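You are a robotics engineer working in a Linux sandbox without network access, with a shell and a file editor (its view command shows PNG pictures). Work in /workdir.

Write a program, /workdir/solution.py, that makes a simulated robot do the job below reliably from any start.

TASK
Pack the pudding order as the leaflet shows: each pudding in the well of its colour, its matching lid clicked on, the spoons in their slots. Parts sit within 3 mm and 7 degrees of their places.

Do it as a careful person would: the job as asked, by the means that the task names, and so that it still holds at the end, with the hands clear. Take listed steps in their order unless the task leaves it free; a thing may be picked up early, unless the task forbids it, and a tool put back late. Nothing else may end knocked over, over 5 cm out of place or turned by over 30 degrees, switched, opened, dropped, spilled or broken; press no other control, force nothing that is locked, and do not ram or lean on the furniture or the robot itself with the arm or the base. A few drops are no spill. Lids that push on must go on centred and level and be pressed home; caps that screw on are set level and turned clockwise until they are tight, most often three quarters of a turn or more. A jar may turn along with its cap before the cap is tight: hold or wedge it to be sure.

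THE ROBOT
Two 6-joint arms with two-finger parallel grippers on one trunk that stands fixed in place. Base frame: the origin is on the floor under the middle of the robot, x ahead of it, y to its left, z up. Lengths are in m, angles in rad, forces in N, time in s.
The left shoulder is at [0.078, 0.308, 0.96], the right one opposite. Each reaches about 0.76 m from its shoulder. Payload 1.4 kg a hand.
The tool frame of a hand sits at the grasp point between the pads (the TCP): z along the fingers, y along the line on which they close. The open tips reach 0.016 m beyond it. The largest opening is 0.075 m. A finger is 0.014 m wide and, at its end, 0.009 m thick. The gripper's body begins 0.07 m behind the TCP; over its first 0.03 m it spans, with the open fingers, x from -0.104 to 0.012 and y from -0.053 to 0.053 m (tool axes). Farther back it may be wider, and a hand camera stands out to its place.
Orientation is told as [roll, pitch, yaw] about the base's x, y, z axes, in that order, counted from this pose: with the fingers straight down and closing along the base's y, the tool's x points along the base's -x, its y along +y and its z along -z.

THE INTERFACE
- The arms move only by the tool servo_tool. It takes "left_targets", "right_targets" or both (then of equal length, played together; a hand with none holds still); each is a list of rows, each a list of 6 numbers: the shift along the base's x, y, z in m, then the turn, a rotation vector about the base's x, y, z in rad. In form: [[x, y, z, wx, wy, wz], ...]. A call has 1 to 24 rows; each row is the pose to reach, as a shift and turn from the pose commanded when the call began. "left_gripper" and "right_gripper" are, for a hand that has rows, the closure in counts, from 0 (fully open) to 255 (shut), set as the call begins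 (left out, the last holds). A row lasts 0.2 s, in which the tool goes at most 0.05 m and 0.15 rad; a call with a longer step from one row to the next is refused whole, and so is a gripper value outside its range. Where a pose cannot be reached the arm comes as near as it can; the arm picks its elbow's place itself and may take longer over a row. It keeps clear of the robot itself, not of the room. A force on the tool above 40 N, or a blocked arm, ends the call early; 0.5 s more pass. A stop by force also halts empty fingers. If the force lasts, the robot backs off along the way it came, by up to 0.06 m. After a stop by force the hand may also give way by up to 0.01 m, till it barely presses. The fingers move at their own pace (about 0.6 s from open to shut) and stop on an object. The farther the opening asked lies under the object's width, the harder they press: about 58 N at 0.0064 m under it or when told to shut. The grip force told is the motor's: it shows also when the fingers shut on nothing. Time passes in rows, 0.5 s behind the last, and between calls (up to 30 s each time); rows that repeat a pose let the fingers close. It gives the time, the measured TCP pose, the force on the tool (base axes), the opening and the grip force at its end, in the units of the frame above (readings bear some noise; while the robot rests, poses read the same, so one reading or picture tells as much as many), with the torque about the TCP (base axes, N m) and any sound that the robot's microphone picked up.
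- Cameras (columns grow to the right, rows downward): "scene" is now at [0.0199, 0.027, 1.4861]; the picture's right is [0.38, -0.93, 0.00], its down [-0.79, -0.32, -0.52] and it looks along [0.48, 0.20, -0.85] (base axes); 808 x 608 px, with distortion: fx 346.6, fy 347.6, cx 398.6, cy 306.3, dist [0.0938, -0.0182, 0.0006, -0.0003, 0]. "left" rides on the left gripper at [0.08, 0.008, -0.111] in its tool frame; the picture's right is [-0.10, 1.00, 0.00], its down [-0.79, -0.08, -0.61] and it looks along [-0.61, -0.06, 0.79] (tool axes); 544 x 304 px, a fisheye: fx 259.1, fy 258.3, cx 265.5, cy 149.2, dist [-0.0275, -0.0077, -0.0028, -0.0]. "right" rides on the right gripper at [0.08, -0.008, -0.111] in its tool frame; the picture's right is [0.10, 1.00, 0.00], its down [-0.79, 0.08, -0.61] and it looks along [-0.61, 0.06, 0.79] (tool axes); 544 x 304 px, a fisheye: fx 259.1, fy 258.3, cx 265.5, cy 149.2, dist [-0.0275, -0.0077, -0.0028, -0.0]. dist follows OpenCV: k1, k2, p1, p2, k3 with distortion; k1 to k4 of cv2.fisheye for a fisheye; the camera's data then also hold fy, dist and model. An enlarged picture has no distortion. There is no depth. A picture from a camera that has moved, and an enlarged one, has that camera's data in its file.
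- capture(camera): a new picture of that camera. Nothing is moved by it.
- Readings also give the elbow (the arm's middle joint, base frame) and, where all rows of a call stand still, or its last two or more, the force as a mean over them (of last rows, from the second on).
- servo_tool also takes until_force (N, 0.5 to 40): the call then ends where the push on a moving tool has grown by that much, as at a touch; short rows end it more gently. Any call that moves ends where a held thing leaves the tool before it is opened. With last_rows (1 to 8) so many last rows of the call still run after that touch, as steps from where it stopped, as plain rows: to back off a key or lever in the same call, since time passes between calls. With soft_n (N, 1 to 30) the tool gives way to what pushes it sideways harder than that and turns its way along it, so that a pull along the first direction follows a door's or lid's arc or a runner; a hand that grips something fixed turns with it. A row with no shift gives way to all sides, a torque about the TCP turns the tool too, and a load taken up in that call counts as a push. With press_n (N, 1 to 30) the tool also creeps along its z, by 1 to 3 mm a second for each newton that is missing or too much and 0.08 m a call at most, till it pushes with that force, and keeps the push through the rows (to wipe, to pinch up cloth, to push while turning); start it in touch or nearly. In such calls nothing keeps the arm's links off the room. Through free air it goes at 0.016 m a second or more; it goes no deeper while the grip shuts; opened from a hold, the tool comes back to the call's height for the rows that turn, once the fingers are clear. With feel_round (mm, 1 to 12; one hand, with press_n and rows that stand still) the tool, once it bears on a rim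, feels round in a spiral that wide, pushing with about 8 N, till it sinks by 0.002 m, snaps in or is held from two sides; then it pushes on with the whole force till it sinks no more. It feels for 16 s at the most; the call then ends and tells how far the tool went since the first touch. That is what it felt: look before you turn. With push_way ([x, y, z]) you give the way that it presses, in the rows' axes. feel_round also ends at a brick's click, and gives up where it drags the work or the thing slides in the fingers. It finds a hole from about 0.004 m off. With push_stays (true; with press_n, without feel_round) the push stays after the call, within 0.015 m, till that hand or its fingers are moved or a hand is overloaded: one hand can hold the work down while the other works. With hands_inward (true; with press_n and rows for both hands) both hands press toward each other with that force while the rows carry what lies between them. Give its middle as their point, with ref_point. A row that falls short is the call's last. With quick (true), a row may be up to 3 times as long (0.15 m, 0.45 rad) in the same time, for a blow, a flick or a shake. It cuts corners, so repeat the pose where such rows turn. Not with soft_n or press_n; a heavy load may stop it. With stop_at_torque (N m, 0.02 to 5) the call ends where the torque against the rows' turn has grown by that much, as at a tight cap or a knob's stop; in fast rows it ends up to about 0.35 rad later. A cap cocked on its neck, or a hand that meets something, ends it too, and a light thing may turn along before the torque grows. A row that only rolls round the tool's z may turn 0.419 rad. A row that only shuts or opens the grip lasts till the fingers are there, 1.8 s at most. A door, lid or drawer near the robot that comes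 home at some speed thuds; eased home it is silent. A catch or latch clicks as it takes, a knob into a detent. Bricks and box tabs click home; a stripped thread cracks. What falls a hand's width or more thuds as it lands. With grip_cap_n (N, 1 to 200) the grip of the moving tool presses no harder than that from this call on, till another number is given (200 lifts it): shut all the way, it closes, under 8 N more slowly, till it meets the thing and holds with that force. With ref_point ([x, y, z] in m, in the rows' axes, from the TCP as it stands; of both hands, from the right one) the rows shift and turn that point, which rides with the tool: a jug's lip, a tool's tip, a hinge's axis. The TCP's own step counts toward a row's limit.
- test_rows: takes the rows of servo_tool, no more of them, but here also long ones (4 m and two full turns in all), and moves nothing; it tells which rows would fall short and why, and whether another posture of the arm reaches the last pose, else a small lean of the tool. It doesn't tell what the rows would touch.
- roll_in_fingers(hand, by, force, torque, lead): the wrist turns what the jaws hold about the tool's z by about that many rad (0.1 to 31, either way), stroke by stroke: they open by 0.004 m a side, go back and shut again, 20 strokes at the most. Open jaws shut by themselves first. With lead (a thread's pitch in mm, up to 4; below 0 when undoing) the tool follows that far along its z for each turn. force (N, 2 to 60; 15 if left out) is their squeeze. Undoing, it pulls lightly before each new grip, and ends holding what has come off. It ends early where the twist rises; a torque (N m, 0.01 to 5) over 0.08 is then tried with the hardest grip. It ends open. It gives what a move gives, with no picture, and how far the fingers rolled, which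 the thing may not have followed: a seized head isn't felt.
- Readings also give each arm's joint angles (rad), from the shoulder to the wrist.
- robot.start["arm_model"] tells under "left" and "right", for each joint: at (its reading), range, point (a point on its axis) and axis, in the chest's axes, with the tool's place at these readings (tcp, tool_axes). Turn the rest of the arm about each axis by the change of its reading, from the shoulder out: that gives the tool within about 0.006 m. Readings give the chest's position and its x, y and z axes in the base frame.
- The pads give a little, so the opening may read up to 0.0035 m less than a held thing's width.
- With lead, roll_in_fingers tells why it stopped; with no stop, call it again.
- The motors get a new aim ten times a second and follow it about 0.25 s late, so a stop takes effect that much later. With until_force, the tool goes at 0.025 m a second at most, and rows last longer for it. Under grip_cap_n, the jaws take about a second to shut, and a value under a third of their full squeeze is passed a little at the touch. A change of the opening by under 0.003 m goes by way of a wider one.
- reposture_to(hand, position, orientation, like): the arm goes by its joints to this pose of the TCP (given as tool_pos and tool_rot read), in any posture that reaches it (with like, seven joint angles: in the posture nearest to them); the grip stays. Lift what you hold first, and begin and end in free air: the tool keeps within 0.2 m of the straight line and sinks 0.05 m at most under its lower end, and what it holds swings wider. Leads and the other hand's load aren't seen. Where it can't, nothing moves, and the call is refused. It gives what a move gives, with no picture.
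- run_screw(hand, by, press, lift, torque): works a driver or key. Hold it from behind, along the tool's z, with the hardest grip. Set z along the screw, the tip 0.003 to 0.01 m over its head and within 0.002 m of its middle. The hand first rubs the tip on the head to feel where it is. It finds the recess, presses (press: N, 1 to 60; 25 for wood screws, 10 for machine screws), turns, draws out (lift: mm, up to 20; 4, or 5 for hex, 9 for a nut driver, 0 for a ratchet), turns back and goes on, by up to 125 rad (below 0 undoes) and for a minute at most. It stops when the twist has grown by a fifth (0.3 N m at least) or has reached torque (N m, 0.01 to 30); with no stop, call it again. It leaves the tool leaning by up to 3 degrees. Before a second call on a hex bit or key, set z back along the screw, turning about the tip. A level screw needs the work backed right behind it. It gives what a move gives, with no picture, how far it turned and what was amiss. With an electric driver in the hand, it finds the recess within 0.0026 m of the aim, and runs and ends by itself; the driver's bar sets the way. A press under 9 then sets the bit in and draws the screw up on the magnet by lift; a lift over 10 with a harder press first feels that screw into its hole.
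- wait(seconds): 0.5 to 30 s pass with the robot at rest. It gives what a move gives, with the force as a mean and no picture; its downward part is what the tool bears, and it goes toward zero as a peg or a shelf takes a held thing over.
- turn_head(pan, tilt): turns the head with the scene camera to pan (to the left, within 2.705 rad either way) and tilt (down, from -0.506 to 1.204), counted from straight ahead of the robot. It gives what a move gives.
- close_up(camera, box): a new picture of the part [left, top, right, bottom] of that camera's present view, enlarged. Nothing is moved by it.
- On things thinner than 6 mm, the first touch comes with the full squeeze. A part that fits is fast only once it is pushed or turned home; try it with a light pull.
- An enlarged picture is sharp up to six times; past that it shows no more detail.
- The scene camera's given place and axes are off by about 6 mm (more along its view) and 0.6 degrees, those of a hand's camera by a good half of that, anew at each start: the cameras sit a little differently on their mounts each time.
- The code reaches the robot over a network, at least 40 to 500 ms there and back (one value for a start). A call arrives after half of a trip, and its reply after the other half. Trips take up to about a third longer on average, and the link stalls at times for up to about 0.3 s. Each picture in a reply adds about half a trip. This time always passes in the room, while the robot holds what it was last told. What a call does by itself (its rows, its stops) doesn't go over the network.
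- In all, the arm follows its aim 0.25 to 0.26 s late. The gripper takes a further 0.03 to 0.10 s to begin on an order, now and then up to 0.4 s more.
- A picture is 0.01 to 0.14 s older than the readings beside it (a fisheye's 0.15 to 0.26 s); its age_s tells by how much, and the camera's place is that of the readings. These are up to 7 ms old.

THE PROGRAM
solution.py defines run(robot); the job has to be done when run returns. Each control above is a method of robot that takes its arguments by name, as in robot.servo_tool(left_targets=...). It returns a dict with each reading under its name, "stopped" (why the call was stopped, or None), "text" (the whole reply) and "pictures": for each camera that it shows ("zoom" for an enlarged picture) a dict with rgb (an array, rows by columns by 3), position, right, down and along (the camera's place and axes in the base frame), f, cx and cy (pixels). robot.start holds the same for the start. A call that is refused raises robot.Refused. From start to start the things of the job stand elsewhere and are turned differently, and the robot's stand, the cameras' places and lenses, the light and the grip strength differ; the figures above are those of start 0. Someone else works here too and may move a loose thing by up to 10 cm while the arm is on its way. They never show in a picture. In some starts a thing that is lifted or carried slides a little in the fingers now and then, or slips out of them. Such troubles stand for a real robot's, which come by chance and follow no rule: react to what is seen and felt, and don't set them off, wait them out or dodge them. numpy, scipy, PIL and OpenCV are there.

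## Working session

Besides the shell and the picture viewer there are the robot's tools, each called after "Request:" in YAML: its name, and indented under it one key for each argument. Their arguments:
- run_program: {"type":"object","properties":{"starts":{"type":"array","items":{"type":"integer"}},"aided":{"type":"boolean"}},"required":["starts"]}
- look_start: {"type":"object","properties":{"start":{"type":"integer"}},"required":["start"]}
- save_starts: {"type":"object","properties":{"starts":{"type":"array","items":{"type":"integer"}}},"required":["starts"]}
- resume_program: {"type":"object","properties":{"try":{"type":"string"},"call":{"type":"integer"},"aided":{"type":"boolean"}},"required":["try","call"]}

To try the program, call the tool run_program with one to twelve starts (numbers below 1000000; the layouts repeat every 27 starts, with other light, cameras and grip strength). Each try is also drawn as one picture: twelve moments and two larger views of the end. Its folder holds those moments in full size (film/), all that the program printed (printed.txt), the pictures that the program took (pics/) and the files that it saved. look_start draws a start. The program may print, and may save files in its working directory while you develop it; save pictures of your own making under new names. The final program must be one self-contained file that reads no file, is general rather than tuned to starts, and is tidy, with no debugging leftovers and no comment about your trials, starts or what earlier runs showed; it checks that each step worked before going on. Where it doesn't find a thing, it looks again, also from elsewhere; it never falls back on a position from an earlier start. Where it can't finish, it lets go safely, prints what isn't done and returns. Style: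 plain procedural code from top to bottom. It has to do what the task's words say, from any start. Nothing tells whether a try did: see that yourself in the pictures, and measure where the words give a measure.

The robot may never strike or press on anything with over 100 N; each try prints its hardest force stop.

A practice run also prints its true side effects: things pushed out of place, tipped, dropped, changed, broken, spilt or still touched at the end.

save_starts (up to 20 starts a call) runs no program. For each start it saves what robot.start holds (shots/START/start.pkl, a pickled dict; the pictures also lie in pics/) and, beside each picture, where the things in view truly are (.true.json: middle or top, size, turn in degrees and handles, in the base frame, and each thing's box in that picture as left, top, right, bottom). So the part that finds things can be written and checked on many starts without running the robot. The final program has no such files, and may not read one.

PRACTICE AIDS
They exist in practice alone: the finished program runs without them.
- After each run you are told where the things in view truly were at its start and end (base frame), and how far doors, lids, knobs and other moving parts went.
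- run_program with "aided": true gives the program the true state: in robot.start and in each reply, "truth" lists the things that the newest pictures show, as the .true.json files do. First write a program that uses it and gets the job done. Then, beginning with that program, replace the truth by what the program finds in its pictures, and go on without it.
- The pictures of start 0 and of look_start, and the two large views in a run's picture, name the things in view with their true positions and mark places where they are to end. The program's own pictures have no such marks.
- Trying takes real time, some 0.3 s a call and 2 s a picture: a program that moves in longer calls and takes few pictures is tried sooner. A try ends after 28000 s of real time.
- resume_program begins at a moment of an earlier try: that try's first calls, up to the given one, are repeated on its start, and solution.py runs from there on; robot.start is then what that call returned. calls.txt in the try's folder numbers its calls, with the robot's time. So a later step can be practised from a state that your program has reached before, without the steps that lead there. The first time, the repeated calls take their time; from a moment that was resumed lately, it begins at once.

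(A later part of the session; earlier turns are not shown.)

Request:
run_program:
  starts: [366,367,368,369,370,371]

```text
start 366: the program ran to its end; ended at 624 s after 320 calls; force stops 0; side effects: none; picture: runs/046_start366/film.png
truly, at the start (base frame, m): matcha pudding middle [0.467, 0.607, 0.778], turned -167.0 degrees; mango pudding middle [0.513, 0.404, 0.778], turned 113.0 degrees; berry pudding middle [0.262, 0.477, 0.778], turned -62.0 degrees; cocoa pudding middle [0.383, 0.417, 0.778], turned 75.0 degrees; birch spoon middle [0.46, 0.5, 0.795], turned -90.0 degrees; birch spoon middle [0.46, 0.44, 0.795], turned -90.0 degrees; birch spoon middle [0.46, 0.08, 0.795], turned -90.0 degrees; birch spoon middle [0.46, 0.02, 0.795], turned -90.0 degrees; green pudding lid middle [0.553, 0.032, 0.755], turned -70.0 degrees; yellow pudding lid middle [0.523, 0.166, 0.755], turned -179.0 degrees; pink pudding lid middle [0.36, 0.096, 0.755], turned -15.0 degrees; brown pudding lid middle [0.415, -0.069, 0.755], turned -126.0 degrees; pulp carrier middle [0.33, 0.26, 0.764], turned -90.0 degrees; pudding board middle [0.385, 0.26, 0.758], turned -90.0 degrees
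truly, at the end (base frame, m): matcha pudding middle [0.357, 0.306, 0.782], turned 158.0 degrees; mango pudding middle [0.357, 0.214, 0.782], turned 100.0 degrees; berry pudding middle [0.269, 0.306, 0.782], turned -101.0 degrees; cocoa pudding middle [0.269, 0.214, 0.782], turned -27.0 degrees; birch spoon middle [0.419, 0.32, 0.799], turned -89.0 degrees; birch spoon middle [0.419, 0.281, 0.799], turned -90.0 degrees; birch spoon middle [0.418, 0.241, 0.799], turned -90.0 degrees; birch spoon middle [0.419, 0.201, 0.799], turned -90.0 degrees; green pudding lid middle [0.357, 0.306, 0.812], turned -40.0 degrees; yellow pudding lid middle [0.357, 0.214, 0.812], turned 167.0 degrees; pink pudding lid middle [0.269, 0.306, 0.812], turned 52.0 degrees; brown pudding lid middle [0.269, 0.214, 0.812], turned -131.0 degrees; pulp carrier middle [0.332, 0.26, 0.764], turned -90.0 degrees; pudding board middle [0.385, 0.26, 0.758], turned -90.0 degrees
The order is packed.

start 367: the program ran to its end; ended at 706 s after 350 calls; force stops 0; side effects: none; picture: runs/046_start367/film.png
truly, at the start (base frame, m): matcha pudding middle [0.495, 0.038, 0.778], turned 166.0 degrees; mango pudding middle [0.338, 0.215, 0.778], turned 159.0 degrees; berry pudding middle [0.214, 0.298, 0.778], turned 127.0 degrees; cocoa pudding middle [0.515, 0.236, 0.778], turned -40.0 degrees; birch spoon middle [0.46, 0.25, 0.795], turned -90.0 degrees; birch spoon middle [0.46, 0.19, 0.795], turned -90.0 degrees; birch spoon middle [0.46, -0.17, 0.795], turned -90.0 degrees; birch spoon middle [0.46, -0.23, 0.795], turned -90.0 degrees; green pudding lid middle [0.505, -0.303, 0.755], turned -59.0 degrees; yellow pudding lid middle [0.527, -0.182, 0.755],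 turned 61.0 degrees; pink pudding lid middle [0.399, -0.203, 0.755], turned 92.0 degrees; brown pudding lid middle [0.255, -0.27, 0.755], turned -90.0 degrees; pulp carrier middle [0.33, 0.01, 0.764], turned -90.0 degrees; pudding board middle [0.385, 0.01, 0.758], turned -90.0 degrees
truly, at the end (base frame, m): matcha pudding middle [0.356, 0.054, 0.782], turned -157.0 degrees; mango pudding middle [0.356, -0.037, 0.782], turned 172.0 degrees; berry pudding middle [0.269, 0.056, 0.782], turned 153.0 degrees; cocoa pudding middle [0.268, -0.036, 0.782], turned -105.0 degrees; birch spoon middle [0.418, 0.028, 0.799], turned -91.0 degrees; birch spoon middle [0.417, 0.068, 0.799], turned -91.0 degrees; birch spoon middle [0.417, -0.052, 0.799], turned -90.0 degrees; birch spoon middle [0.417, -0.012, 0.799], turned -90.0 degrees; green pudding lid middle [0.356, 0.054, 0.812], turned -53.0 degrees; yellow pudding lid middle [0.356, -0.037, 0.812], turned 44.0 degrees; pink pudding lid middle [0.269, 0.056, 0.812], turned 124.0 degrees; brown pudding lid middle [0.268, -0.036, 0.812], turned -91.0 degrees
The order is packed.

start 368: the program ran to its end; ended at 705 s after 338 calls; force stops 0; side effects: none; picture: runs/046_start368/film.png
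truly, at the start (base frame, m): matcha pudding middle [0.546, 0.518, 0.778], turned 32.0 degrees; mango pudding middle [0.296, 0.427, 0.778], turned -166.0 degrees; berry pudding middle [0.236, 0.625, 0.778], turned 159.0 degrees; cocoa pudding middle [0.529, 0.344, 0.778], turned 96.0 degrees; birch spoon middle [0.46, 0.5, 0.795], turned -90.0 degrees; birch spoon middle [0.46, 0.44, 0.795], turned -90.0 degrees; birch spoon middle [0.46, 0.08, 0.795], turned -90.0 degrees; birch spoon middle [0.46, 0.02, 0.795], turned -90.0 degrees; green pudding lid middle [0.397, -0.026, 0.755], turned 77.0 degrees; yellow pudding lid middle [0.255, 0.07, 0.755], turned -90.0 degrees; pink pudding lid middle [0.529, 0.111, 0.755], turned -150.0 degrees; brown pudding lid middle [0.255, -0.02, 0.755], turned -90.0 degrees; pulp carrier middle [0.33, 0.26, 0.764], turned -90.0 degrees; pudding board middle [0.385, 0.26, 0.758], turned -90.0 degrees
truly, at the end (base frame, m): matcha pudding middle [0.357, 0.305, 0.782], turned 8.0 degrees; mango pudding middle [0.357, 0.213, 0.782], turned 165.0 degrees; berry pudding middle [0.269, 0.305, 0.782], turned 97.0 degrees; cocoa pudding middle [0.269, 0.213, 0.782], turned 52.0 degrees; birch spoon middle [0.419, 0.319, 0.799], turned -90.0 degrees; birch spoon middle [0.418, 0.279, 0.799], turned -89.0 degrees; birch spoon middle [0.419, 0.2, 0.799], turned -90.0 degrees; birch spoon middle [0.418, 0.24, 0.799], turned -90.0 degrees; green pudding lid middle [0.357, 0.305, 0.812], turned 121.0 degrees; yellow pudding lid middle [0.357, 0.213, 0.812], turned -27.0 degrees; pink pudding lid middle [0.269, 0.305, 0.812], turned -98.0 degrees; brown pudding lid middle [0.269, 0.213, 0.812], turned -56.0 degrees; pulp carrier middle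 [0.332, 0.259, 0.764], turned -90.0 degrees; pudding board middle [0.385, 0.26, 0.758], turned -90.0 degrees
The order is packed.

start 369: the program ran to its end; ended at 780 s after 358 calls; force stops 0; side effects: none; picture: runs/046_start369/film.png
truly, at the start (base frame, m): matcha pudding middle [0.498, 0.161, 0.778], turned 96.0 degrees; mango pudding middle [0.653, -0.078, 0.778], turned 168.0 degrees; berry pudding middle [0.755, 0.191, 0.778], turned -41.0 degrees; cocoa pudding middle [0.622, 0.227, 0.778], turned -152.0 degrees; birch spoon middle [0.714, 0.064, 0.795], turned -135.0 degrees; birch spoon middle [0.672, 0.021, 0.795], turned -135.0 degrees; birch spoon middle [0.417, -0.233, 0.795], turned -135.0 degrees; birch spoon middle [0.375, -0.276, 0.795], turned -135.0 degrees; green pudding lid middle [0.358, -0.129, 0.755], turned -102.0 degrees; yellow pudding lid middle [0.265, -0.095, 0.755], turned -135.0 degrees; pink pudding lid middle [0.548, -0.179, 0.755], turned 107.0 degrees; brown pudding lid middle [0.294, -0.351, 0.755], turned 94.0 degrees; pulp carrier middle [0.453, -0.014, 0.764], turned -135.0 degrees; pudding board middle [0.491, -0.053, 0.758], turned -135.0 degrees
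truly, at the end (base frame, m): matcha pudding middle [0.504, 0.001, 0.782], turned 64.0 degrees; mango pudding middle [0.44, -0.063, 0.782], turned 134.0 degrees; berry pudding middle [0.442, 0.063, 0.782], turned -63.0 degrees; cocoa pudding middle [0.378, -0.003, 0.782], turned 172.0 degrees; birch spoon middle [0.531, -0.061, 0.799], turned -134.0 degrees; birch spoon middle [0.558, -0.031, 0.799], turned -135.0 degrees; birch spoon middle [0.502, -0.09, 0.799], turned -135.0 degrees; birch spoon middle [0.474, -0.117, 0.799], turned -134.0 degrees; green pudding lid middle [0.504, 0.001, 0.812], turned -143.0 degrees; yellow pudding lid middle [0.44, -0.063, 0.812], turned -74.0 degrees; pink pudding lid middle [0.442, 0.063, 0.812], turned 107.0 degrees; brown pudding lid middle [0.378, -0.003, 0.812], turned 178.0 degrees
lid mango - it is not where it was seen
The order is packed.

start 370: the program ran to its end; ended at 788 s after 354 calls; force stops 0; side effects: none; picture: runs/046_start370/film.png
truly, at the start (base frame, m): matcha pudding middle [0.613, 0.073, 0.778], turned -2.0 degrees; mango pudding middle [0.701, -0.073, 0.778], turned 117.0 degrees; berry pudding middle [0.574, 0.206, 0.778], turned -17.0 degrees; cocoa pudding middle [0.538, -0.21, 0.778], turned -42.0 degrees; birch spoon middle [0.714, 0.064, 0.795], turned -135.0 degrees; birch spoon middle [0.672, 0.021, 0.795], turned -135.0 degrees; birch spoon middle [0.417, -0.233, 0.795], turned -135.0 degrees; birch spoon middle [0.375, -0.276, 0.795], turned -135.0 degrees; green pudding lid middle [0.301, -0.071, 0.755], turned 97.0 degrees; yellow pudding lid middle [0.353, -0.163, 0.755], turned 177.0 degrees; pink pudding lid middle [0.466, -0.26, 0.755],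 turned 36.0 degrees; brown pudding lid middle [0.328, -0.339, 0.755], turned 41.0 degrees; pulp carrier middle [0.453, -0.014, 0.764], turned -135.0 degrees; pudding board middle [0.491, -0.053, 0.758], turned -135.0 degrees; pudding order leaflet middle [0.742, -0.331, 0.873], turned -128.0 degrees; slim battery pack middle [0.484, -0.378, 1.353], turned -135.0 degrees
truly, at the end (base frame, m): matcha pudding middle [0.505, 0.0, 0.782], turned -13.0 degrees; mango pudding middle [0.441, -0.064, 0.782], turned 115.0 degrees; berry pudding middle [0.443, 0.063, 0.782], turned -39.0 degrees; cocoa pudding middle [0.379, -0.002, 0.782], turned -8.0 degrees; birch spoon middle [0.53, -0.062, 0.799], turned -134.0 degrees; birch spoon middle [0.559, -0.033, 0.799], turned -135.0 degrees; birch spoon middle [0.502, -0.09, 0.799], turned -135.0 degrees; birch spoon middle [0.474, -0.118, 0.799], turned -135.0 degrees; green pudding lid middle [0.505, 0.0, 0.812], turned 42.0 degrees; yellow pudding lid middle [0.441, -0.064, 0.812], turned -116.0 degrees; pink pudding lid middle [0.443, 0.063, 0.812], turned 74.0 degrees; brown pudding lid middle [0.379, -0.002, 0.812], turned 138.0 degrees
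The order is packed.

start 371: the program ran to its end; ended at 793 s after 356 calls; force stops 0; side effects: none; picture: runs/046_start371/film.png
truly, at the start (base frame, m): matcha pudding middle [0.494, 0.12, 0.778], turned -67.0 degrees; mango pudding middle [0.759, 0.021, 0.778], turned 119.0 degrees; berry pudding middle [0.666, -0.085, 0.778], turned -3.0 degrees; cocoa pudding middle [0.557, 0.202, 0.778], turned 106.0 degrees; birch spoon middle [0.679, 0.028, 0.795], turned -135.0 degrees; birch spoon middle [0.636, -0.014, 0.795], turned -135.0 degrees; birch spoon middle [0.382, -0.269, 0.795], turned -135.0 degrees; birch spoon middle [0.339, -0.311, 0.795], turned -135.0 degrees; green pudding lid middle [0.281, -0.263, 0.755], turned 55.0 degrees; yellow pudding lid middle [0.454, -0.249, 0.755], turned -56.0 degrees; pink pudding lid middle [0.559, -0.147, 0.755], turned 120.0 degrees; brown pudding lid middle [0.368, -0.206, 0.755], turned 120.0 degrees; pulp carrier middle [0.417, -0.049, 0.764], turned -135.0 degrees; pudding board middle [0.456, -0.088, 0.758], turned -135.0 degrees; pudding order leaflet middle [0.719, -0.345, 0.873], turned -125.0 degrees; slim battery pack middle [0.488, -0.375, 1.353], turned -135.0 degrees
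truly, at the end (base frame, m): matcha pudding middle [0.469, -0.035, 0.782], turned -84.0 degrees; mango pudding middle [0.405, -0.1, 0.782], turned 165.0 degrees; berry pudding middle [0.408, 0.028, 0.782], turned -10.0 degrees; cocoa pudding middle [0.343, -0.037, 0.782], turned 68.0 degrees; birch spoon middle [0.439, -0.153, 0.799], turned -135.0 degrees; birch spoon middle [0.466, -0.123, 0.799], turned -135.0 degrees; birch spoon middle [0.522, -0.067, 0.799], turned -135.0 degrees; birch spoon middle [0.495, -0.097, 0.799], turned -134.0 degrees; green pudding lid middle [0.469, -0.035, 0.812], turned 108.0 degrees; yellow pudding lid middle [0.405, -0.1, 0.812], turned -90.0 degrees; pink pudding lid middle [0.408, 0.028, 0.812], turned -168.0 degrees; brown pudding lid middle [0.343, -0.037, 0.812], turned 146.0 degrees
The order is packed.
```

View /workdir/runs/046_start369/film.png

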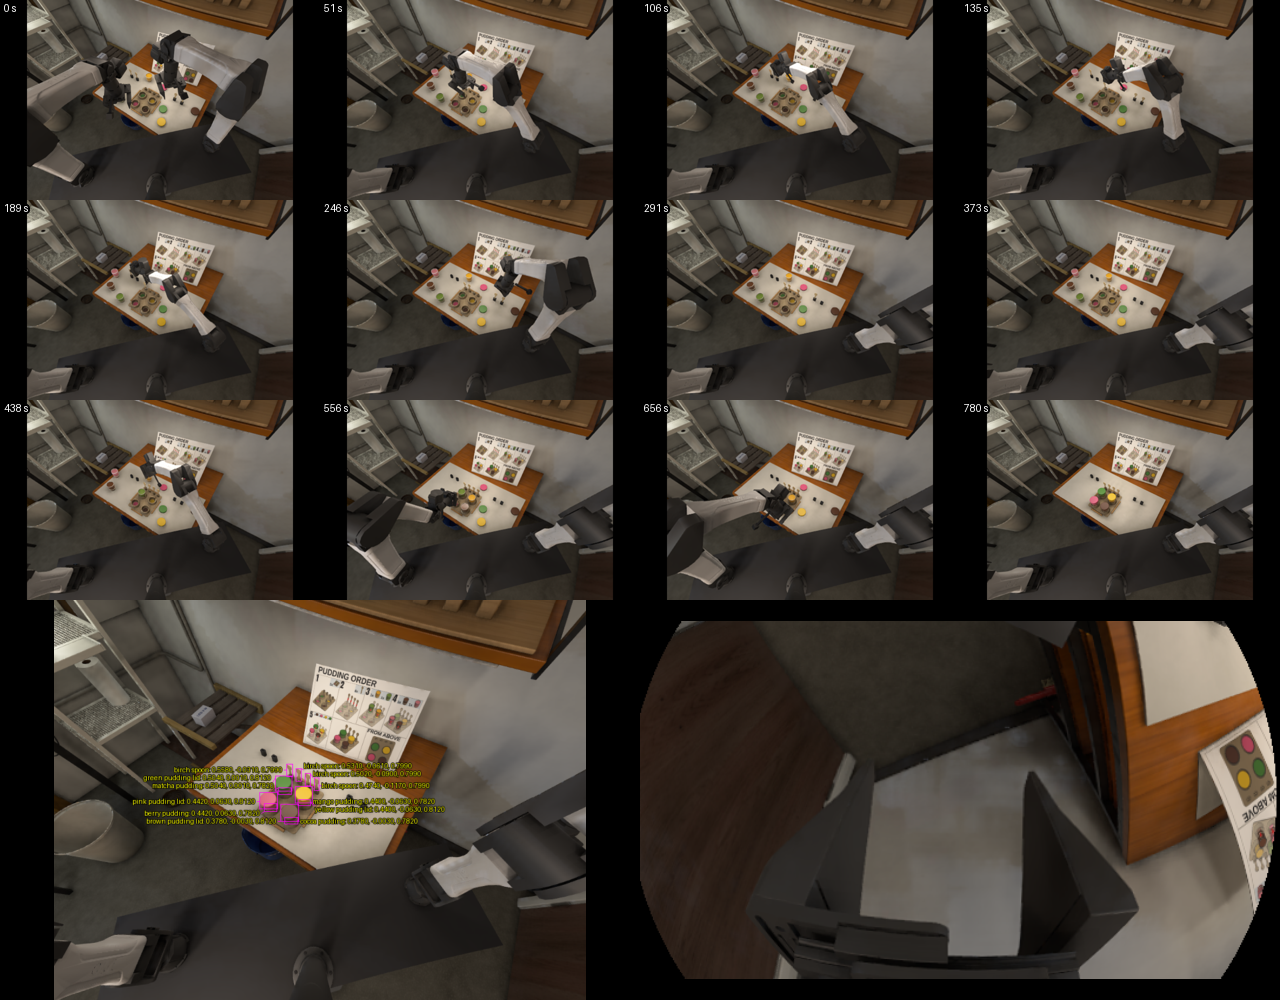

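```bash
cd /workdir; ls runs/046_start369 | head; cat runs/046_start369/printed.txt; tail -5 runs/046_start369/calls.txt | cut -c1-300; grep -ic click runs/046_start*/calls.txt; ls *.py tmp/*.py
```

```text
calls.txt
film
film.png
pics
printed.txt
solution.py
lid mango - it is not where it was seen
The order is packed.
354 771.8 s close_up
355 777.7 s servo_tool
356 779.4 s servo_tool
357 779.6 s close_up
358 779.9 s close_up
runs/046_start366/calls.txt:0
runs/046_start367/calls.txt:0
runs/046_start368/calls.txt:0
runs/046_start369/calls.txt:0
runs/046_start370/calls.txt:0
runs/046_start371/calls.txt:0
anab.py
anab2.py
anab3.py
anab4.py
anab5.py
bundle.py
colstat.py
dbg.py
dev.py
exp.py
exp_off.py
fit_carrier.py
fit_parts.py
fit_parts2.py
geofit.py
harness.py
kin.py
lag.py
lag2.py
lag3.py
liftstat.py
meas.py
mont.py
putstat.py
reach.py
reach2.py
show.py
solution.py
spstat.py
sub.py
tmp/b.py
tmp/dropstat.py
tmp/e.py
tmp/e1.py
tmp/far.py
tmp/fing.py
tmp/gm.py
tmp/jam.py
tmp/l12.py
tmp/lay.py
tmp/liftgain.py
tmp/m.py
tmp/mkexp.py
tmp/p.py
tmp/q1.py
tmp/q2.py
tmp/q3.py
tmp/r255.py
tmp/reach_sp.py
tmp/shelf.py
tmp/slide.py
tmp/solution_035.py
tmp/solution_043.py
tmp/sp.py
tmp/sp_end.py
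tmp/sv.py
tmp/sv2.py
tmp/sv3.py
tmp/t.py
tmp/t1.py
tmp/t12.py
tmp/t14.py
tmp/t2.py
tmp/t3.py
tmp/t5.py
tmp/tip.py
tmp/tip2.py
tmp/unused.py
tmp/v.py
tmp/why.py
tsurvey.py
xlib.py
```

Request:
run_program:
  starts: [372,376,379,381,390,392]

```text
start 372: the program ran to its end; ended at 661 s after 342 calls; force stops 0; side effects: none; picture: runs/047_start372/film.png
truly, at the start (base frame, m): matcha pudding middle [0.282, 0.459, 0.778], turned -62.0 degrees; mango pudding middle [0.51, 0.323, 0.778], turned -25.0 degrees; berry pudding middle [0.205, 0.582, 0.778], turned -3.0 degrees; cocoa pudding middle [0.327, 0.571, 0.778], turned 140.0 degrees; birch spoon middle [0.46, 0.5, 0.795], turned -90.0 degrees; birch spoon middle [0.46, 0.44, 0.795], turned -90.0 degrees; birch spoon middle [0.46, 0.08, 0.795], turned -90.0 degrees; birch spoon middle [0.46, 0.02, 0.795], turned -90.0 degrees; green pudding lid middle [0.391, 0.051, 0.755], turned 172.0 degrees; yellow pudding lid middle [0.247, 0.089, 0.755], turned -145.0 degrees; pink pudding lid middle [0.534, 0.026, 0.755], turned 66.0 degrees; brown pudding lid middle [0.255, -0.02, 0.755], turned -90.0 degrees; pulp carrier middle [0.33, 0.26, 0.764], turned -90.0 degrees; pudding board middle [0.385, 0.26, 0.758], turned -90.0 degrees
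truly, at the end (base frame, m): matcha pudding middle [0.357, 0.305, 0.782], turned -113.0 degrees; mango pudding middle [0.357, 0.213, 0.782], turned -14.0 degrees; berry pudding middle [0.269, 0.305, 0.782], turned -66.0 degrees; cocoa pudding middle [0.269, 0.213, 0.782], turned 41.0 degrees; birch spoon middle [0.418, 0.319, 0.799], turned -89.0 degrees; birch spoon middle [0.418, 0.279, 0.799], turned -90.0 degrees; birch spoon middle [0.417, 0.2, 0.799], turned -90.0 degrees; birch spoon middle [0.419, 0.24, 0.799], turned -90.0 degrees; green pudding lid middle [0.357, 0.305, 0.812], turned -166.0 degrees; yellow pudding lid middle [0.357, 0.213, 0.812], turned -82.0 degrees; pink pudding lid middle [0.269, 0.305, 0.812], turned 38.0 degrees; brown pudding lid middle [0.269, 0.213, 0.812], turned -70.0 degrees; pulp carrier middle [0.332, 0.259, 0.764], turned -90.0 degrees; pudding board middle [0.385, 0.26, 0.758], turned -90.0 degrees
The order is packed.

start 376: the program ran to its end; ended at 847 s after 341 calls; force stops 0; side effects: none; picture: runs/047_start376/film.png
truly, at the start (base frame, m): matcha pudding middle [0.307, 0.25, 0.778], turned -78.0 degrees; mango pudding middle [0.485, 0.341, 0.778], turned 66.0 degrees; berry pudding middle [0.397, 0.31, 0.778], turned 134.0 degrees; cocoa pudding middle [0.657, 0.055, 0.778], turned -23.0 degrees; birch spoon middle [0.56, 0.25, 0.795], turned -90.0 degrees; birch spoon middle [0.56, 0.19, 0.795], turned -90.0 degrees; birch spoon middle [0.56, -0.17, 0.795], turned -90.0 degrees; birch spoon middle [0.56, -0.23, 0.795], turned -90.0 degrees; green pudding lid middle [0.524, -0.317, 0.755], turned -33.0 degrees; yellow pudding lid middle [0.356, -0.132, 0.755], turned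 -165.0 degrees; pink pudding lid middle [0.64, -0.223, 0.755], turned -131.0 degrees; brown pudding lid middle [0.471, -0.185, 0.755], turned 45.0 degrees; pulp carrier middle [0.43, 0.01, 0.764], turned -90.0 degrees; pudding board middle [0.485, 0.01, 0.758], turned -90.0 degrees
truly, at the end (base frame, m): matcha pudding middle [0.457, 0.056, 0.782], turned -68.0 degrees; mango pudding middle [0.456, -0.036, 0.782], turned 51.0 degrees; berry pudding middle [0.368, 0.057, 0.782], turned 109.0 degrees; cocoa pudding middle [0.369, -0.036, 0.782], turned -32.0 degrees; birch spoon middle [0.518, 0.07, 0.799], turned -90.0 degrees; birch spoon middle [0.518, 0.031, 0.799], turned -90.0 degrees; birch spoon middle [0.517, -0.05, 0.799], turned -90.0 degrees; birch spoon middle [0.518, -0.01, 0.799], turned -90.0 degrees; green pudding lid middle [0.457, 0.056, 0.812], turned -4.0 degrees; yellow pudding lid middle [0.456, -0.036, 0.812], turned 125.0 degrees; pink pudding lid middle [0.368, 0.057, 0.812], turned -90.0 degrees; brown pudding lid middle [0.369, -0.036, 0.812], turned 71.0 degrees
The order is packed.

start 379: the program ran to its end; ended at 782 s after 354 calls; force stops 0; side effects: none; picture: runs/047_start379/film.png
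truly, at the start (base frame, m): matcha pudding middle [0.522, 0.15, 0.778], turned -52.0 degrees; mango pudding middle [0.645, 0.146, 0.778], turned 149.0 degrees; berry pudding middle [0.564, 0.287, 0.778], turned -152.0 degrees; cocoa pudding middle [0.675, -0.103, 0.778], turned -43.0 degrees; birch spoon middle [0.679, 0.028, 0.795], turned -135.0 degrees; birch spoon middle [0.636, -0.014, 0.795], turned -135.0 degrees; birch spoon middle [0.382, -0.269, 0.795], turned -135.0 degrees; birch spoon middle [0.339, -0.311, 0.795], turned -135.0 degrees; green pudding lid middle [0.251, -0.319, 0.755], turned -64.0 degrees; yellow pudding lid middle [0.281, -0.156, 0.755], turned 123.0 degrees; pink pudding lid middle [0.485, -0.279, 0.755], turned 64.0 degrees; brown pudding lid middle [0.342, -0.235, 0.755], turned 49.0 degrees; pulp carrier middle [0.417, -0.049, 0.764], turned -135.0 degrees; pudding board middle [0.456, -0.088, 0.758], turned -135.0 degrees
truly, at the end (base frame, m): matcha pudding middle [0.469, -0.036, 0.782], turned -66.0 degrees; mango pudding middle [0.405, -0.1, 0.782], turned 113.0 degrees; berry pudding middle [0.408, 0.028, 0.782], turned 171.0 degrees; cocoa pudding middle [0.343, -0.036, 0.782], turned -17.0 degrees; birch spoon middle [0.438, -0.154, 0.799], turned -134.0 degrees; birch spoon middle [0.467, -0.126, 0.799], turned -135.0 degrees; birch spoon middle [0.522, -0.069, 0.799], turned -135.0 degrees; birch spoon middle [0.494, -0.098, 0.799], turned -135.0 degrees; green pudding lid middle [0.469, -0.036, 0.812], turned 96.0 degrees; yellow pudding lid middle [0.405, -0.1, 0.812], turned 180.0 degrees; pink pudding lid middle [0.408, 0.028, 0.812], turned 120.0 degrees; brown pudding lid middle [0.343, -0.036, 0.812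], turned 140.0 degrees
cup matcha - it is not where it was seen
The order is packed.

start 381: the program ran to its end; ended at 1001 s after 448 calls; force stops 0; side effects: none; picture: runs/047_start381/film.png
truly, at the start (base frame, m): matcha pudding middle [0.534, 0.173, 0.778], turned -135.0 degrees; mango pudding middle [0.776, 0.122, 0.778], turned -46.0 degrees; berry pudding middle [0.587, 0.287, 0.778], turned -77.0 degrees; cocoa pudding middle [0.639, 0.147, 0.778], turned 117.0 degrees; birch spoon middle [0.714, 0.064, 0.795], turned -135.0 degrees; birch spoon middle [0.672, 0.021, 0.795], turned -135.0 degrees; birch spoon middle [0.417, -0.233, 0.795], turned -135.0 degrees; birch spoon middle [0.375, -0.276, 0.795], turned -135.0 degrees; green pudding lid middle [0.332, -0.172, 0.755], turned -73.0 degrees; yellow pudding lid middle [0.533, -0.21, 0.755], turned 67.0 degrees; pink pudding lid middle [0.371, -0.365, 0.755], turned -147.0 degrees; brown pudding lid middle [0.297, -0.318, 0.755], turned -33.0 degrees; pulp carrier middle [0.453, -0.014, 0.764], turned -135.0 degrees; pudding board middle [0.491, -0.053, 0.758], turned -135.0 degrees
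truly, at the end (base frame, m): matcha pudding middle [0.473, -0.024, 0.782], turned -172.0 degrees; mango pudding middle [0.404, -0.086, 0.782], turned -49.0 degrees; berry pudding middle [0.413, 0.041, 0.782], turned -112.0 degrees; cocoa pudding middle [0.344, -0.021, 0.782], turned 106.0 degrees; birch spoon middle [0.494, -0.087, 0.799], turned -137.0 degrees; birch spoon middle [0.525, -0.06, 0.799], turned -137.0 degrees; birch spoon middle [0.465, -0.114, 0.799], turned -137.0 degrees; birch spoon middle [0.435, -0.141, 0.799], turned -138.0 degrees; green pudding lid middle [0.473, -0.024, 0.812], turned -50.0 degrees; yellow pudding lid middle [0.404, -0.086, 0.812], turned 148.0 degrees; pink pudding lid middle [0.413, 0.041, 0.812], turned -58.0 degrees; brown pudding lid middle [0.344, -0.021, 0.812], turned 94.0 degrees
The order is packed.

start 390: the program ran to its end; ended at 935 s after 430 calls; force stops 0; side effects: none; picture: runs/047_start390/film.png
truly, at the start (base frame, m): matcha pudding middle [0.553, 0.28, 0.778], turned 136.0 degrees; mango pudding middle [0.658, -0.041, 0.778], turned 36.0 degrees; berry pudding middle [0.764, 0.29, 0.778], turned -155.0 degrees; cocoa pudding middle [0.581, -0.107, 0.778], turned -2.0 degrees; birch spoon middle [0.742, 0.092, 0.795], turned -135.0 degrees; birch spoon middle [0.488, -0.163, 0.795], turned -135.0 degrees; birch spoon middle [0.445, -0.205, 0.795], turned -135.0 degrees; green pudding lid middle [0.504, -0.216, 0.755], turned -45.0 degrees; yellow pudding lid middle [0.357, -0.163, 0.755], turned -40.0 degrees; pink pudding lid middle [0.424, -0.05, 0.755], turned -31.0 degrees; brown pudding lid middle [0.272, -0.088, 0.755], turned -135.0 degrees; pulp carrier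 middle [0.523, 0.057, 0.764], turned -135.0 degrees; pudding board middle [0.562, 0.018, 0.758], turned -135.0 degrees
truly, at the end (base frame, m): matcha pudding middle [0.54, 0.075, 0.782], turned 79.0 degrees; mango pudding middle [0.47, 0.015, 0.782], turned -16.0 degrees; berry pudding middle [0.482, 0.141, 0.782], turned -147.0 degrees; cocoa pudding middle [0.412, 0.081, 0.782], turned 46.0 degrees; birch spoon middle [0.592, 0.036, 0.799], turned -138.0 degrees; birch spoon middle [0.557, 0.011, 0.8], turned -139.0 degrees; birch spoon middle [0.529, -0.015, 0.799], turned -139.0 degrees; birch spoon middle [0.501, -0.043, 0.799], turned -139.0 degrees; green pudding lid middle [0.54, 0.075, 0.812], turned -20.0 degrees; yellow pudding lid middle [0.47, 0.015, 0.812], turned -21.0 degrees; pink pudding lid middle [0.482, 0.142, 0.812], turned 66.0 degrees; brown pudding lid middle [0.412, 0.081, 0.812], turned -155.0 degrees
The order is packed.

start 392: the program ran to its end; ended at 1067 s after 444 calls; force stops 0; side effects: none; picture: runs/047_start392/film.png
truly, at the start (base frame, m): matcha pudding middle [0.478, 0.123, 0.778], turned -78.0 degrees; mango pudding middle [0.71, -0.103, 0.778], turned -108.0 degrees; berry pudding middle [0.783, 0.062, 0.778], turned -107.0 degrees; cocoa pudding middle [0.617, 0.205, 0.778], turned 133.0 degrees; birch spoon middle [0.714, -0.007, 0.795], turned -135.0 degrees; birch spoon middle [0.672, -0.049, 0.795], turned -135.0 degrees; birch spoon middle [0.417, -0.304, 0.795], turned -135.0 degrees; birch spoon middle [0.375, -0.346, 0.795], turned -135.0 degrees; green pudding lid middle [0.286, -0.355, 0.755], turned 176.0 degrees; yellow pudding lid middle [0.53, 0.031, 0.755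], turned -127.0 degrees; pink pudding lid middle [0.543, -0.278, 0.755], turned -39.0 degrees; brown pudding lid middle [0.202, -0.23, 0.755], turned -135.0 degrees; pulp carrier middle [0.453, -0.085, 0.764], turned -135.0 degrees; pudding board middle [0.491, -0.124, 0.758], turned -135.0 degrees
truly, at the end (base frame, m): matcha pudding middle [0.468, -0.067, 0.782], turned -97.0 degrees; mango pudding middle [0.403, -0.131, 0.782], turned -116.0 degrees; berry pudding middle [0.405, -0.004, 0.782], turned -130.0 degrees; cocoa pudding middle [0.341, -0.07, 0.782], turned 92.0 degrees; birch spoon middle [0.436, -0.186, 0.799], turned -134.0 degrees; birch spoon middle [0.464, -0.155, 0.799], turned -135.0 degrees; birch spoon middle [0.522, -0.102, 0.799], turned -135.0 degrees; birch spoon middle [0.492, -0.127, 0.799], turned -135.0 degrees; green pudding lid middle [0.469, -0.067, 0.812], turned -33.0 degrees; yellow pudding lid middle [0.403, -0.131, 0.812], turned 176.0 degrees; pink pudding lid middle [0.405, -0.004, 0.812], turned 0.0 degrees; brown pudding lid middle [0.341, -0.07, 0.812], turned -163.0 degrees
The order is packed.
```

```bash
cd /workdir && cat > tmp/final_meas.py <<'E'
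import numpy as np
# cups: matcha, mango, berry, cocoa ; spoons (x,y,turn)
D={
366:([(.357,.306),(.357,.214),(.269,.306),(.269,.214)],[(.419,.32,-89),(.419,.281,-90),(.418,.241,-90),(.419,.201,-90)]),
367:([(.356,.054),(.356,-.037),(.269,.056),(.268,-.036)],[(.418,.028,-91),(.417,.068,-91),(.417,-.052,-90),(.417,-.012,-90)]),
368:([(.357,.305),(.357,.213),(.269,.305),(.269,.213)],[(.419,.319,-90),(.418,.279,-89),(.419,.2,-90),(.418,.24,-90)]),
369:([(.504,.001),(.44,-.063),(.442,.063),(.378,-.003)],[(.531,-.061,-134),(.558,-.031,-135),(.502,-.09,-135),(.474,-.117,-134)]),
370:([(.505,0),(.441,-.064),(.443,.063),(.379,-.002)],[(.53,-.062,-134),(.559,-.033,-135),(.502,-.09,-135),(.474,-.118,-135)]),
371:([(.469,-.035),(.405,-.1),(.408,.028),(.343,-.037)],[(.439,-.153,-135),(.466,-.123,-135),(.522,-.067,-135),(.495,-.097,-134)]),
372:([(.357,.305),(.357,.213),(.269,.305),(.269,.213)],[(.418,.319,-89),(.418,.279,-90),(.417,.2,-90),(.419,.24,-90)]),
376:([(.457,.056),(.456,-.036),(.368,.057),(.369,-.036)],[(.518,.07,-90),(.518,.031,-90),(.517,-.05,-90),(.518,-.01,-90)]),
379:([(.469,-.036),(.405,-.1),(.408,.028),(.343,-.036)],[(.438,-.154,-134),(.467,-.126,-135),(.522,-.069,-135),(.494,-.098,-135)]),
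381:([(.473,-.024),(.404,-.086),(.413,.041),(.344,-.021)],[(.494,-.087,-137),(.525,-.06,-137),(.465,-.114,-137),(.435,-.141,-138)]),
390:([(.54,.075),(.47,.015),(.482,.141),(.412,.081)],[(.592,.036,-138),(.557,.011,-139),(.529,-.015,-139),(.501,-.043,-139)]),
392:([(.468,-.067),(.403,-.131),(.405,-.004),(.341,-.07)],[(.436,-.186,-134),(.464,-.155,-135),(.522,-.102,-135),(.492,-.127,-135)]),
}
W=np.array([(.0255,.046),(.0255,-.046),(-.0625,.046),(-.0625,-.046)])
S=np.array([(.0873,y) for y in(-.06,-.02,.02,.06)])
for s,(c,sp) in D.items():
    c=np.array(c);sp=np.array(sp)
    a=W-W.mean(0);b=c-c.mean(0)
    th=np.arctan2((a[:,0]*b[:,1]-a[:,1]*b[:,0]).sum(),(a*b).sum())
    R=np.array([[np.cos(th),-np.sin(th)],[np.sin(th),np.cos(th)]])
    t=c.mean(0)-R@W.mean(0)
    e=np.linalg.norm((c-t)@R-W,axis=1)*1e3
    loc=(sp[:,:2]-t)@R
    out=[]
    for l,tu in zip(loc,sp[:,2]):
        k=np.argmin(np.linalg.norm(S-l,axis=1));d=(l-S[k])*1e3
        out.append(f"{k}:({d[0]:+.1f},{d[1]:+.1f})={np.linalg.norm(d):.1f} {tu+90-np.degrees(th):+.0f}deg")
    print(s,'carrier',t.round(4),round(np.degrees(th),1),'cups',e.round(1),'|',' '.join(out))
E
python3 tmp/final_meas.py; ls runs/047_start390/pics | tail -8; ls runs/047_start390/film
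```

```text
366 carrier [0.3315 0.26  ] 0.0 cups [0. 0. 0. 0.] | 3:(+0.2,+0.0)=0.2 +1deg 2:(+0.2,+1.0)=1.0 +0deg 1:(-0.8,+1.0)=1.3 +0deg 0:(+0.2,+1.0)=1.0 +0deg
367 carrier [0.3307 0.009 ] -0.6 cups [1.1 0.3 0.4 0.4] | 2:(-0.3,-0.1)=0.3 -0deg 3:(-1.7,-0.1)=1.7 -0deg 0:(-0.4,-0.1)=0.4 +1deg 1:(-0.8,-0.1)=0.8 +1deg
368 carrier [0.3315 0.259 ] 0.0 cups [0. 0. 0. 0.] | 3:(+0.2,+0.0)=0.2 +0deg 2:(-0.8,+0.0)=0.8 +1deg 0:(+0.2,+1.0)=1.0 +0deg 1:(-0.8,+1.0)=1.3 +0deg
369 carrier [ 0.4542 -0.0135] -44.5 cups [0.8 1.2 0.2 0.9] | 2:(+0.8,+0.0)=0.8 +1deg 3:(-1.0,+0.3)=1.1 -0deg 1:(+0.5,-1.0)=1.1 -0deg 0:(-0.6,+0.1)=0.6 +1deg
370 carrier [ 0.4551 -0.0138] -45.0 cups [0.9 0.6 0.4 0.7] | 2:(-0.3,-1.1)=1.1 +1deg 3:(-0.3,-0.1)=0.3 -0deg 1:(-0.3,-0.7)=0.7 -0deg 0:(-0.3,-0.3)=0.4 -0deg
371 carrier [ 0.4193 -0.0491] -45.2 cups [0.9 0.5 0.4 0.4] | 0:(+0.3,+0.8)=0.9 +0deg 1:(-2.0,+1.1)=2.3 +0deg 3:(-2.3,+0.3)=2.3 +0deg 2:(+0.0,+0.0)=0.0 +1deg
372 carrier [0.3315 0.259 ] 0.0 cups [0. 0. 0. 0.] | 3:(-0.8,+0.0)=0.8 +1deg 2:(-0.8,+0.0)=0.8 +0deg 0:(-1.8,+1.0)=2.1 +0deg 1:(+0.2,+1.0)=1.0 +0deg
376 carrier [0.431  0.0102] -0.2 cups [0.4 0.4 0.9 0.7] | 3:(-0.5,+0.0)=0.5 +0deg 2:(-0.4,+1.0)=1.1 +0deg 0:(-1.1,+0.0)=1.1 +0deg 1:(-0.2,+0.0)=0.2 +0deg
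379 carrier [ 0.4192 -0.0492] -45.7 cups [1.1 1.  0.6 0.8] | 0:(+0.8,+0.2)=0.8 +2deg 1:(+1.0,+0.6)=1.2 +1deg 3:(-1.3,-0.3)=1.3 +1deg 2:(-0.1,-0.6)=0.6 +1deg
381 carrier [ 0.421  -0.0362] -47.7 cups [0.9 0.1 0.1 0.9] | 2:(-0.5,-0.2)=0.6 +1deg 3:(+0.4,+0.9)=1.0 +1deg 1:(-0.1,+0.2)=0.2 +1deg 0:(-0.3,-0.2)=0.4 -0deg
390 carrier [0.4881 0.064 ] -49.1 cups [0.4 0.4 0.4 0.4] | 3:(+1.9,+0.1)=1.9 +1deg 2:(-2.1,-2.7)=3.4 +0deg 1:(-0.8,-0.9)=1.2 +0deg 0:(+2.0,-0.4)=2.0 +0deg
392 carrier [ 0.4174 -0.081 ] -44.8 cups [0.7 0.7 0.5 0.5] | 0:(-0.2,-1.4)=1.4 +1deg 1:(-2.1,+0.3)=2.1 -0deg 3:(+1.7,-1.2)=2.1 -0deg 2:(-2.0,-0.1)=2.0 -0deg
458_zoom.json
458_zoom.png
466_zoom.json
466_zoom.png
468_zoom.json
468_zoom.png
469_zoom.json
469_zoom.png
00_0s.png
01_62s.png
02_112s.png
03_142s.png
04_215s.png
05_255s.png
06_325s.png
07_404s.png
08_508s.png
09_636s.png
10_754s.png
11_935s.png
```

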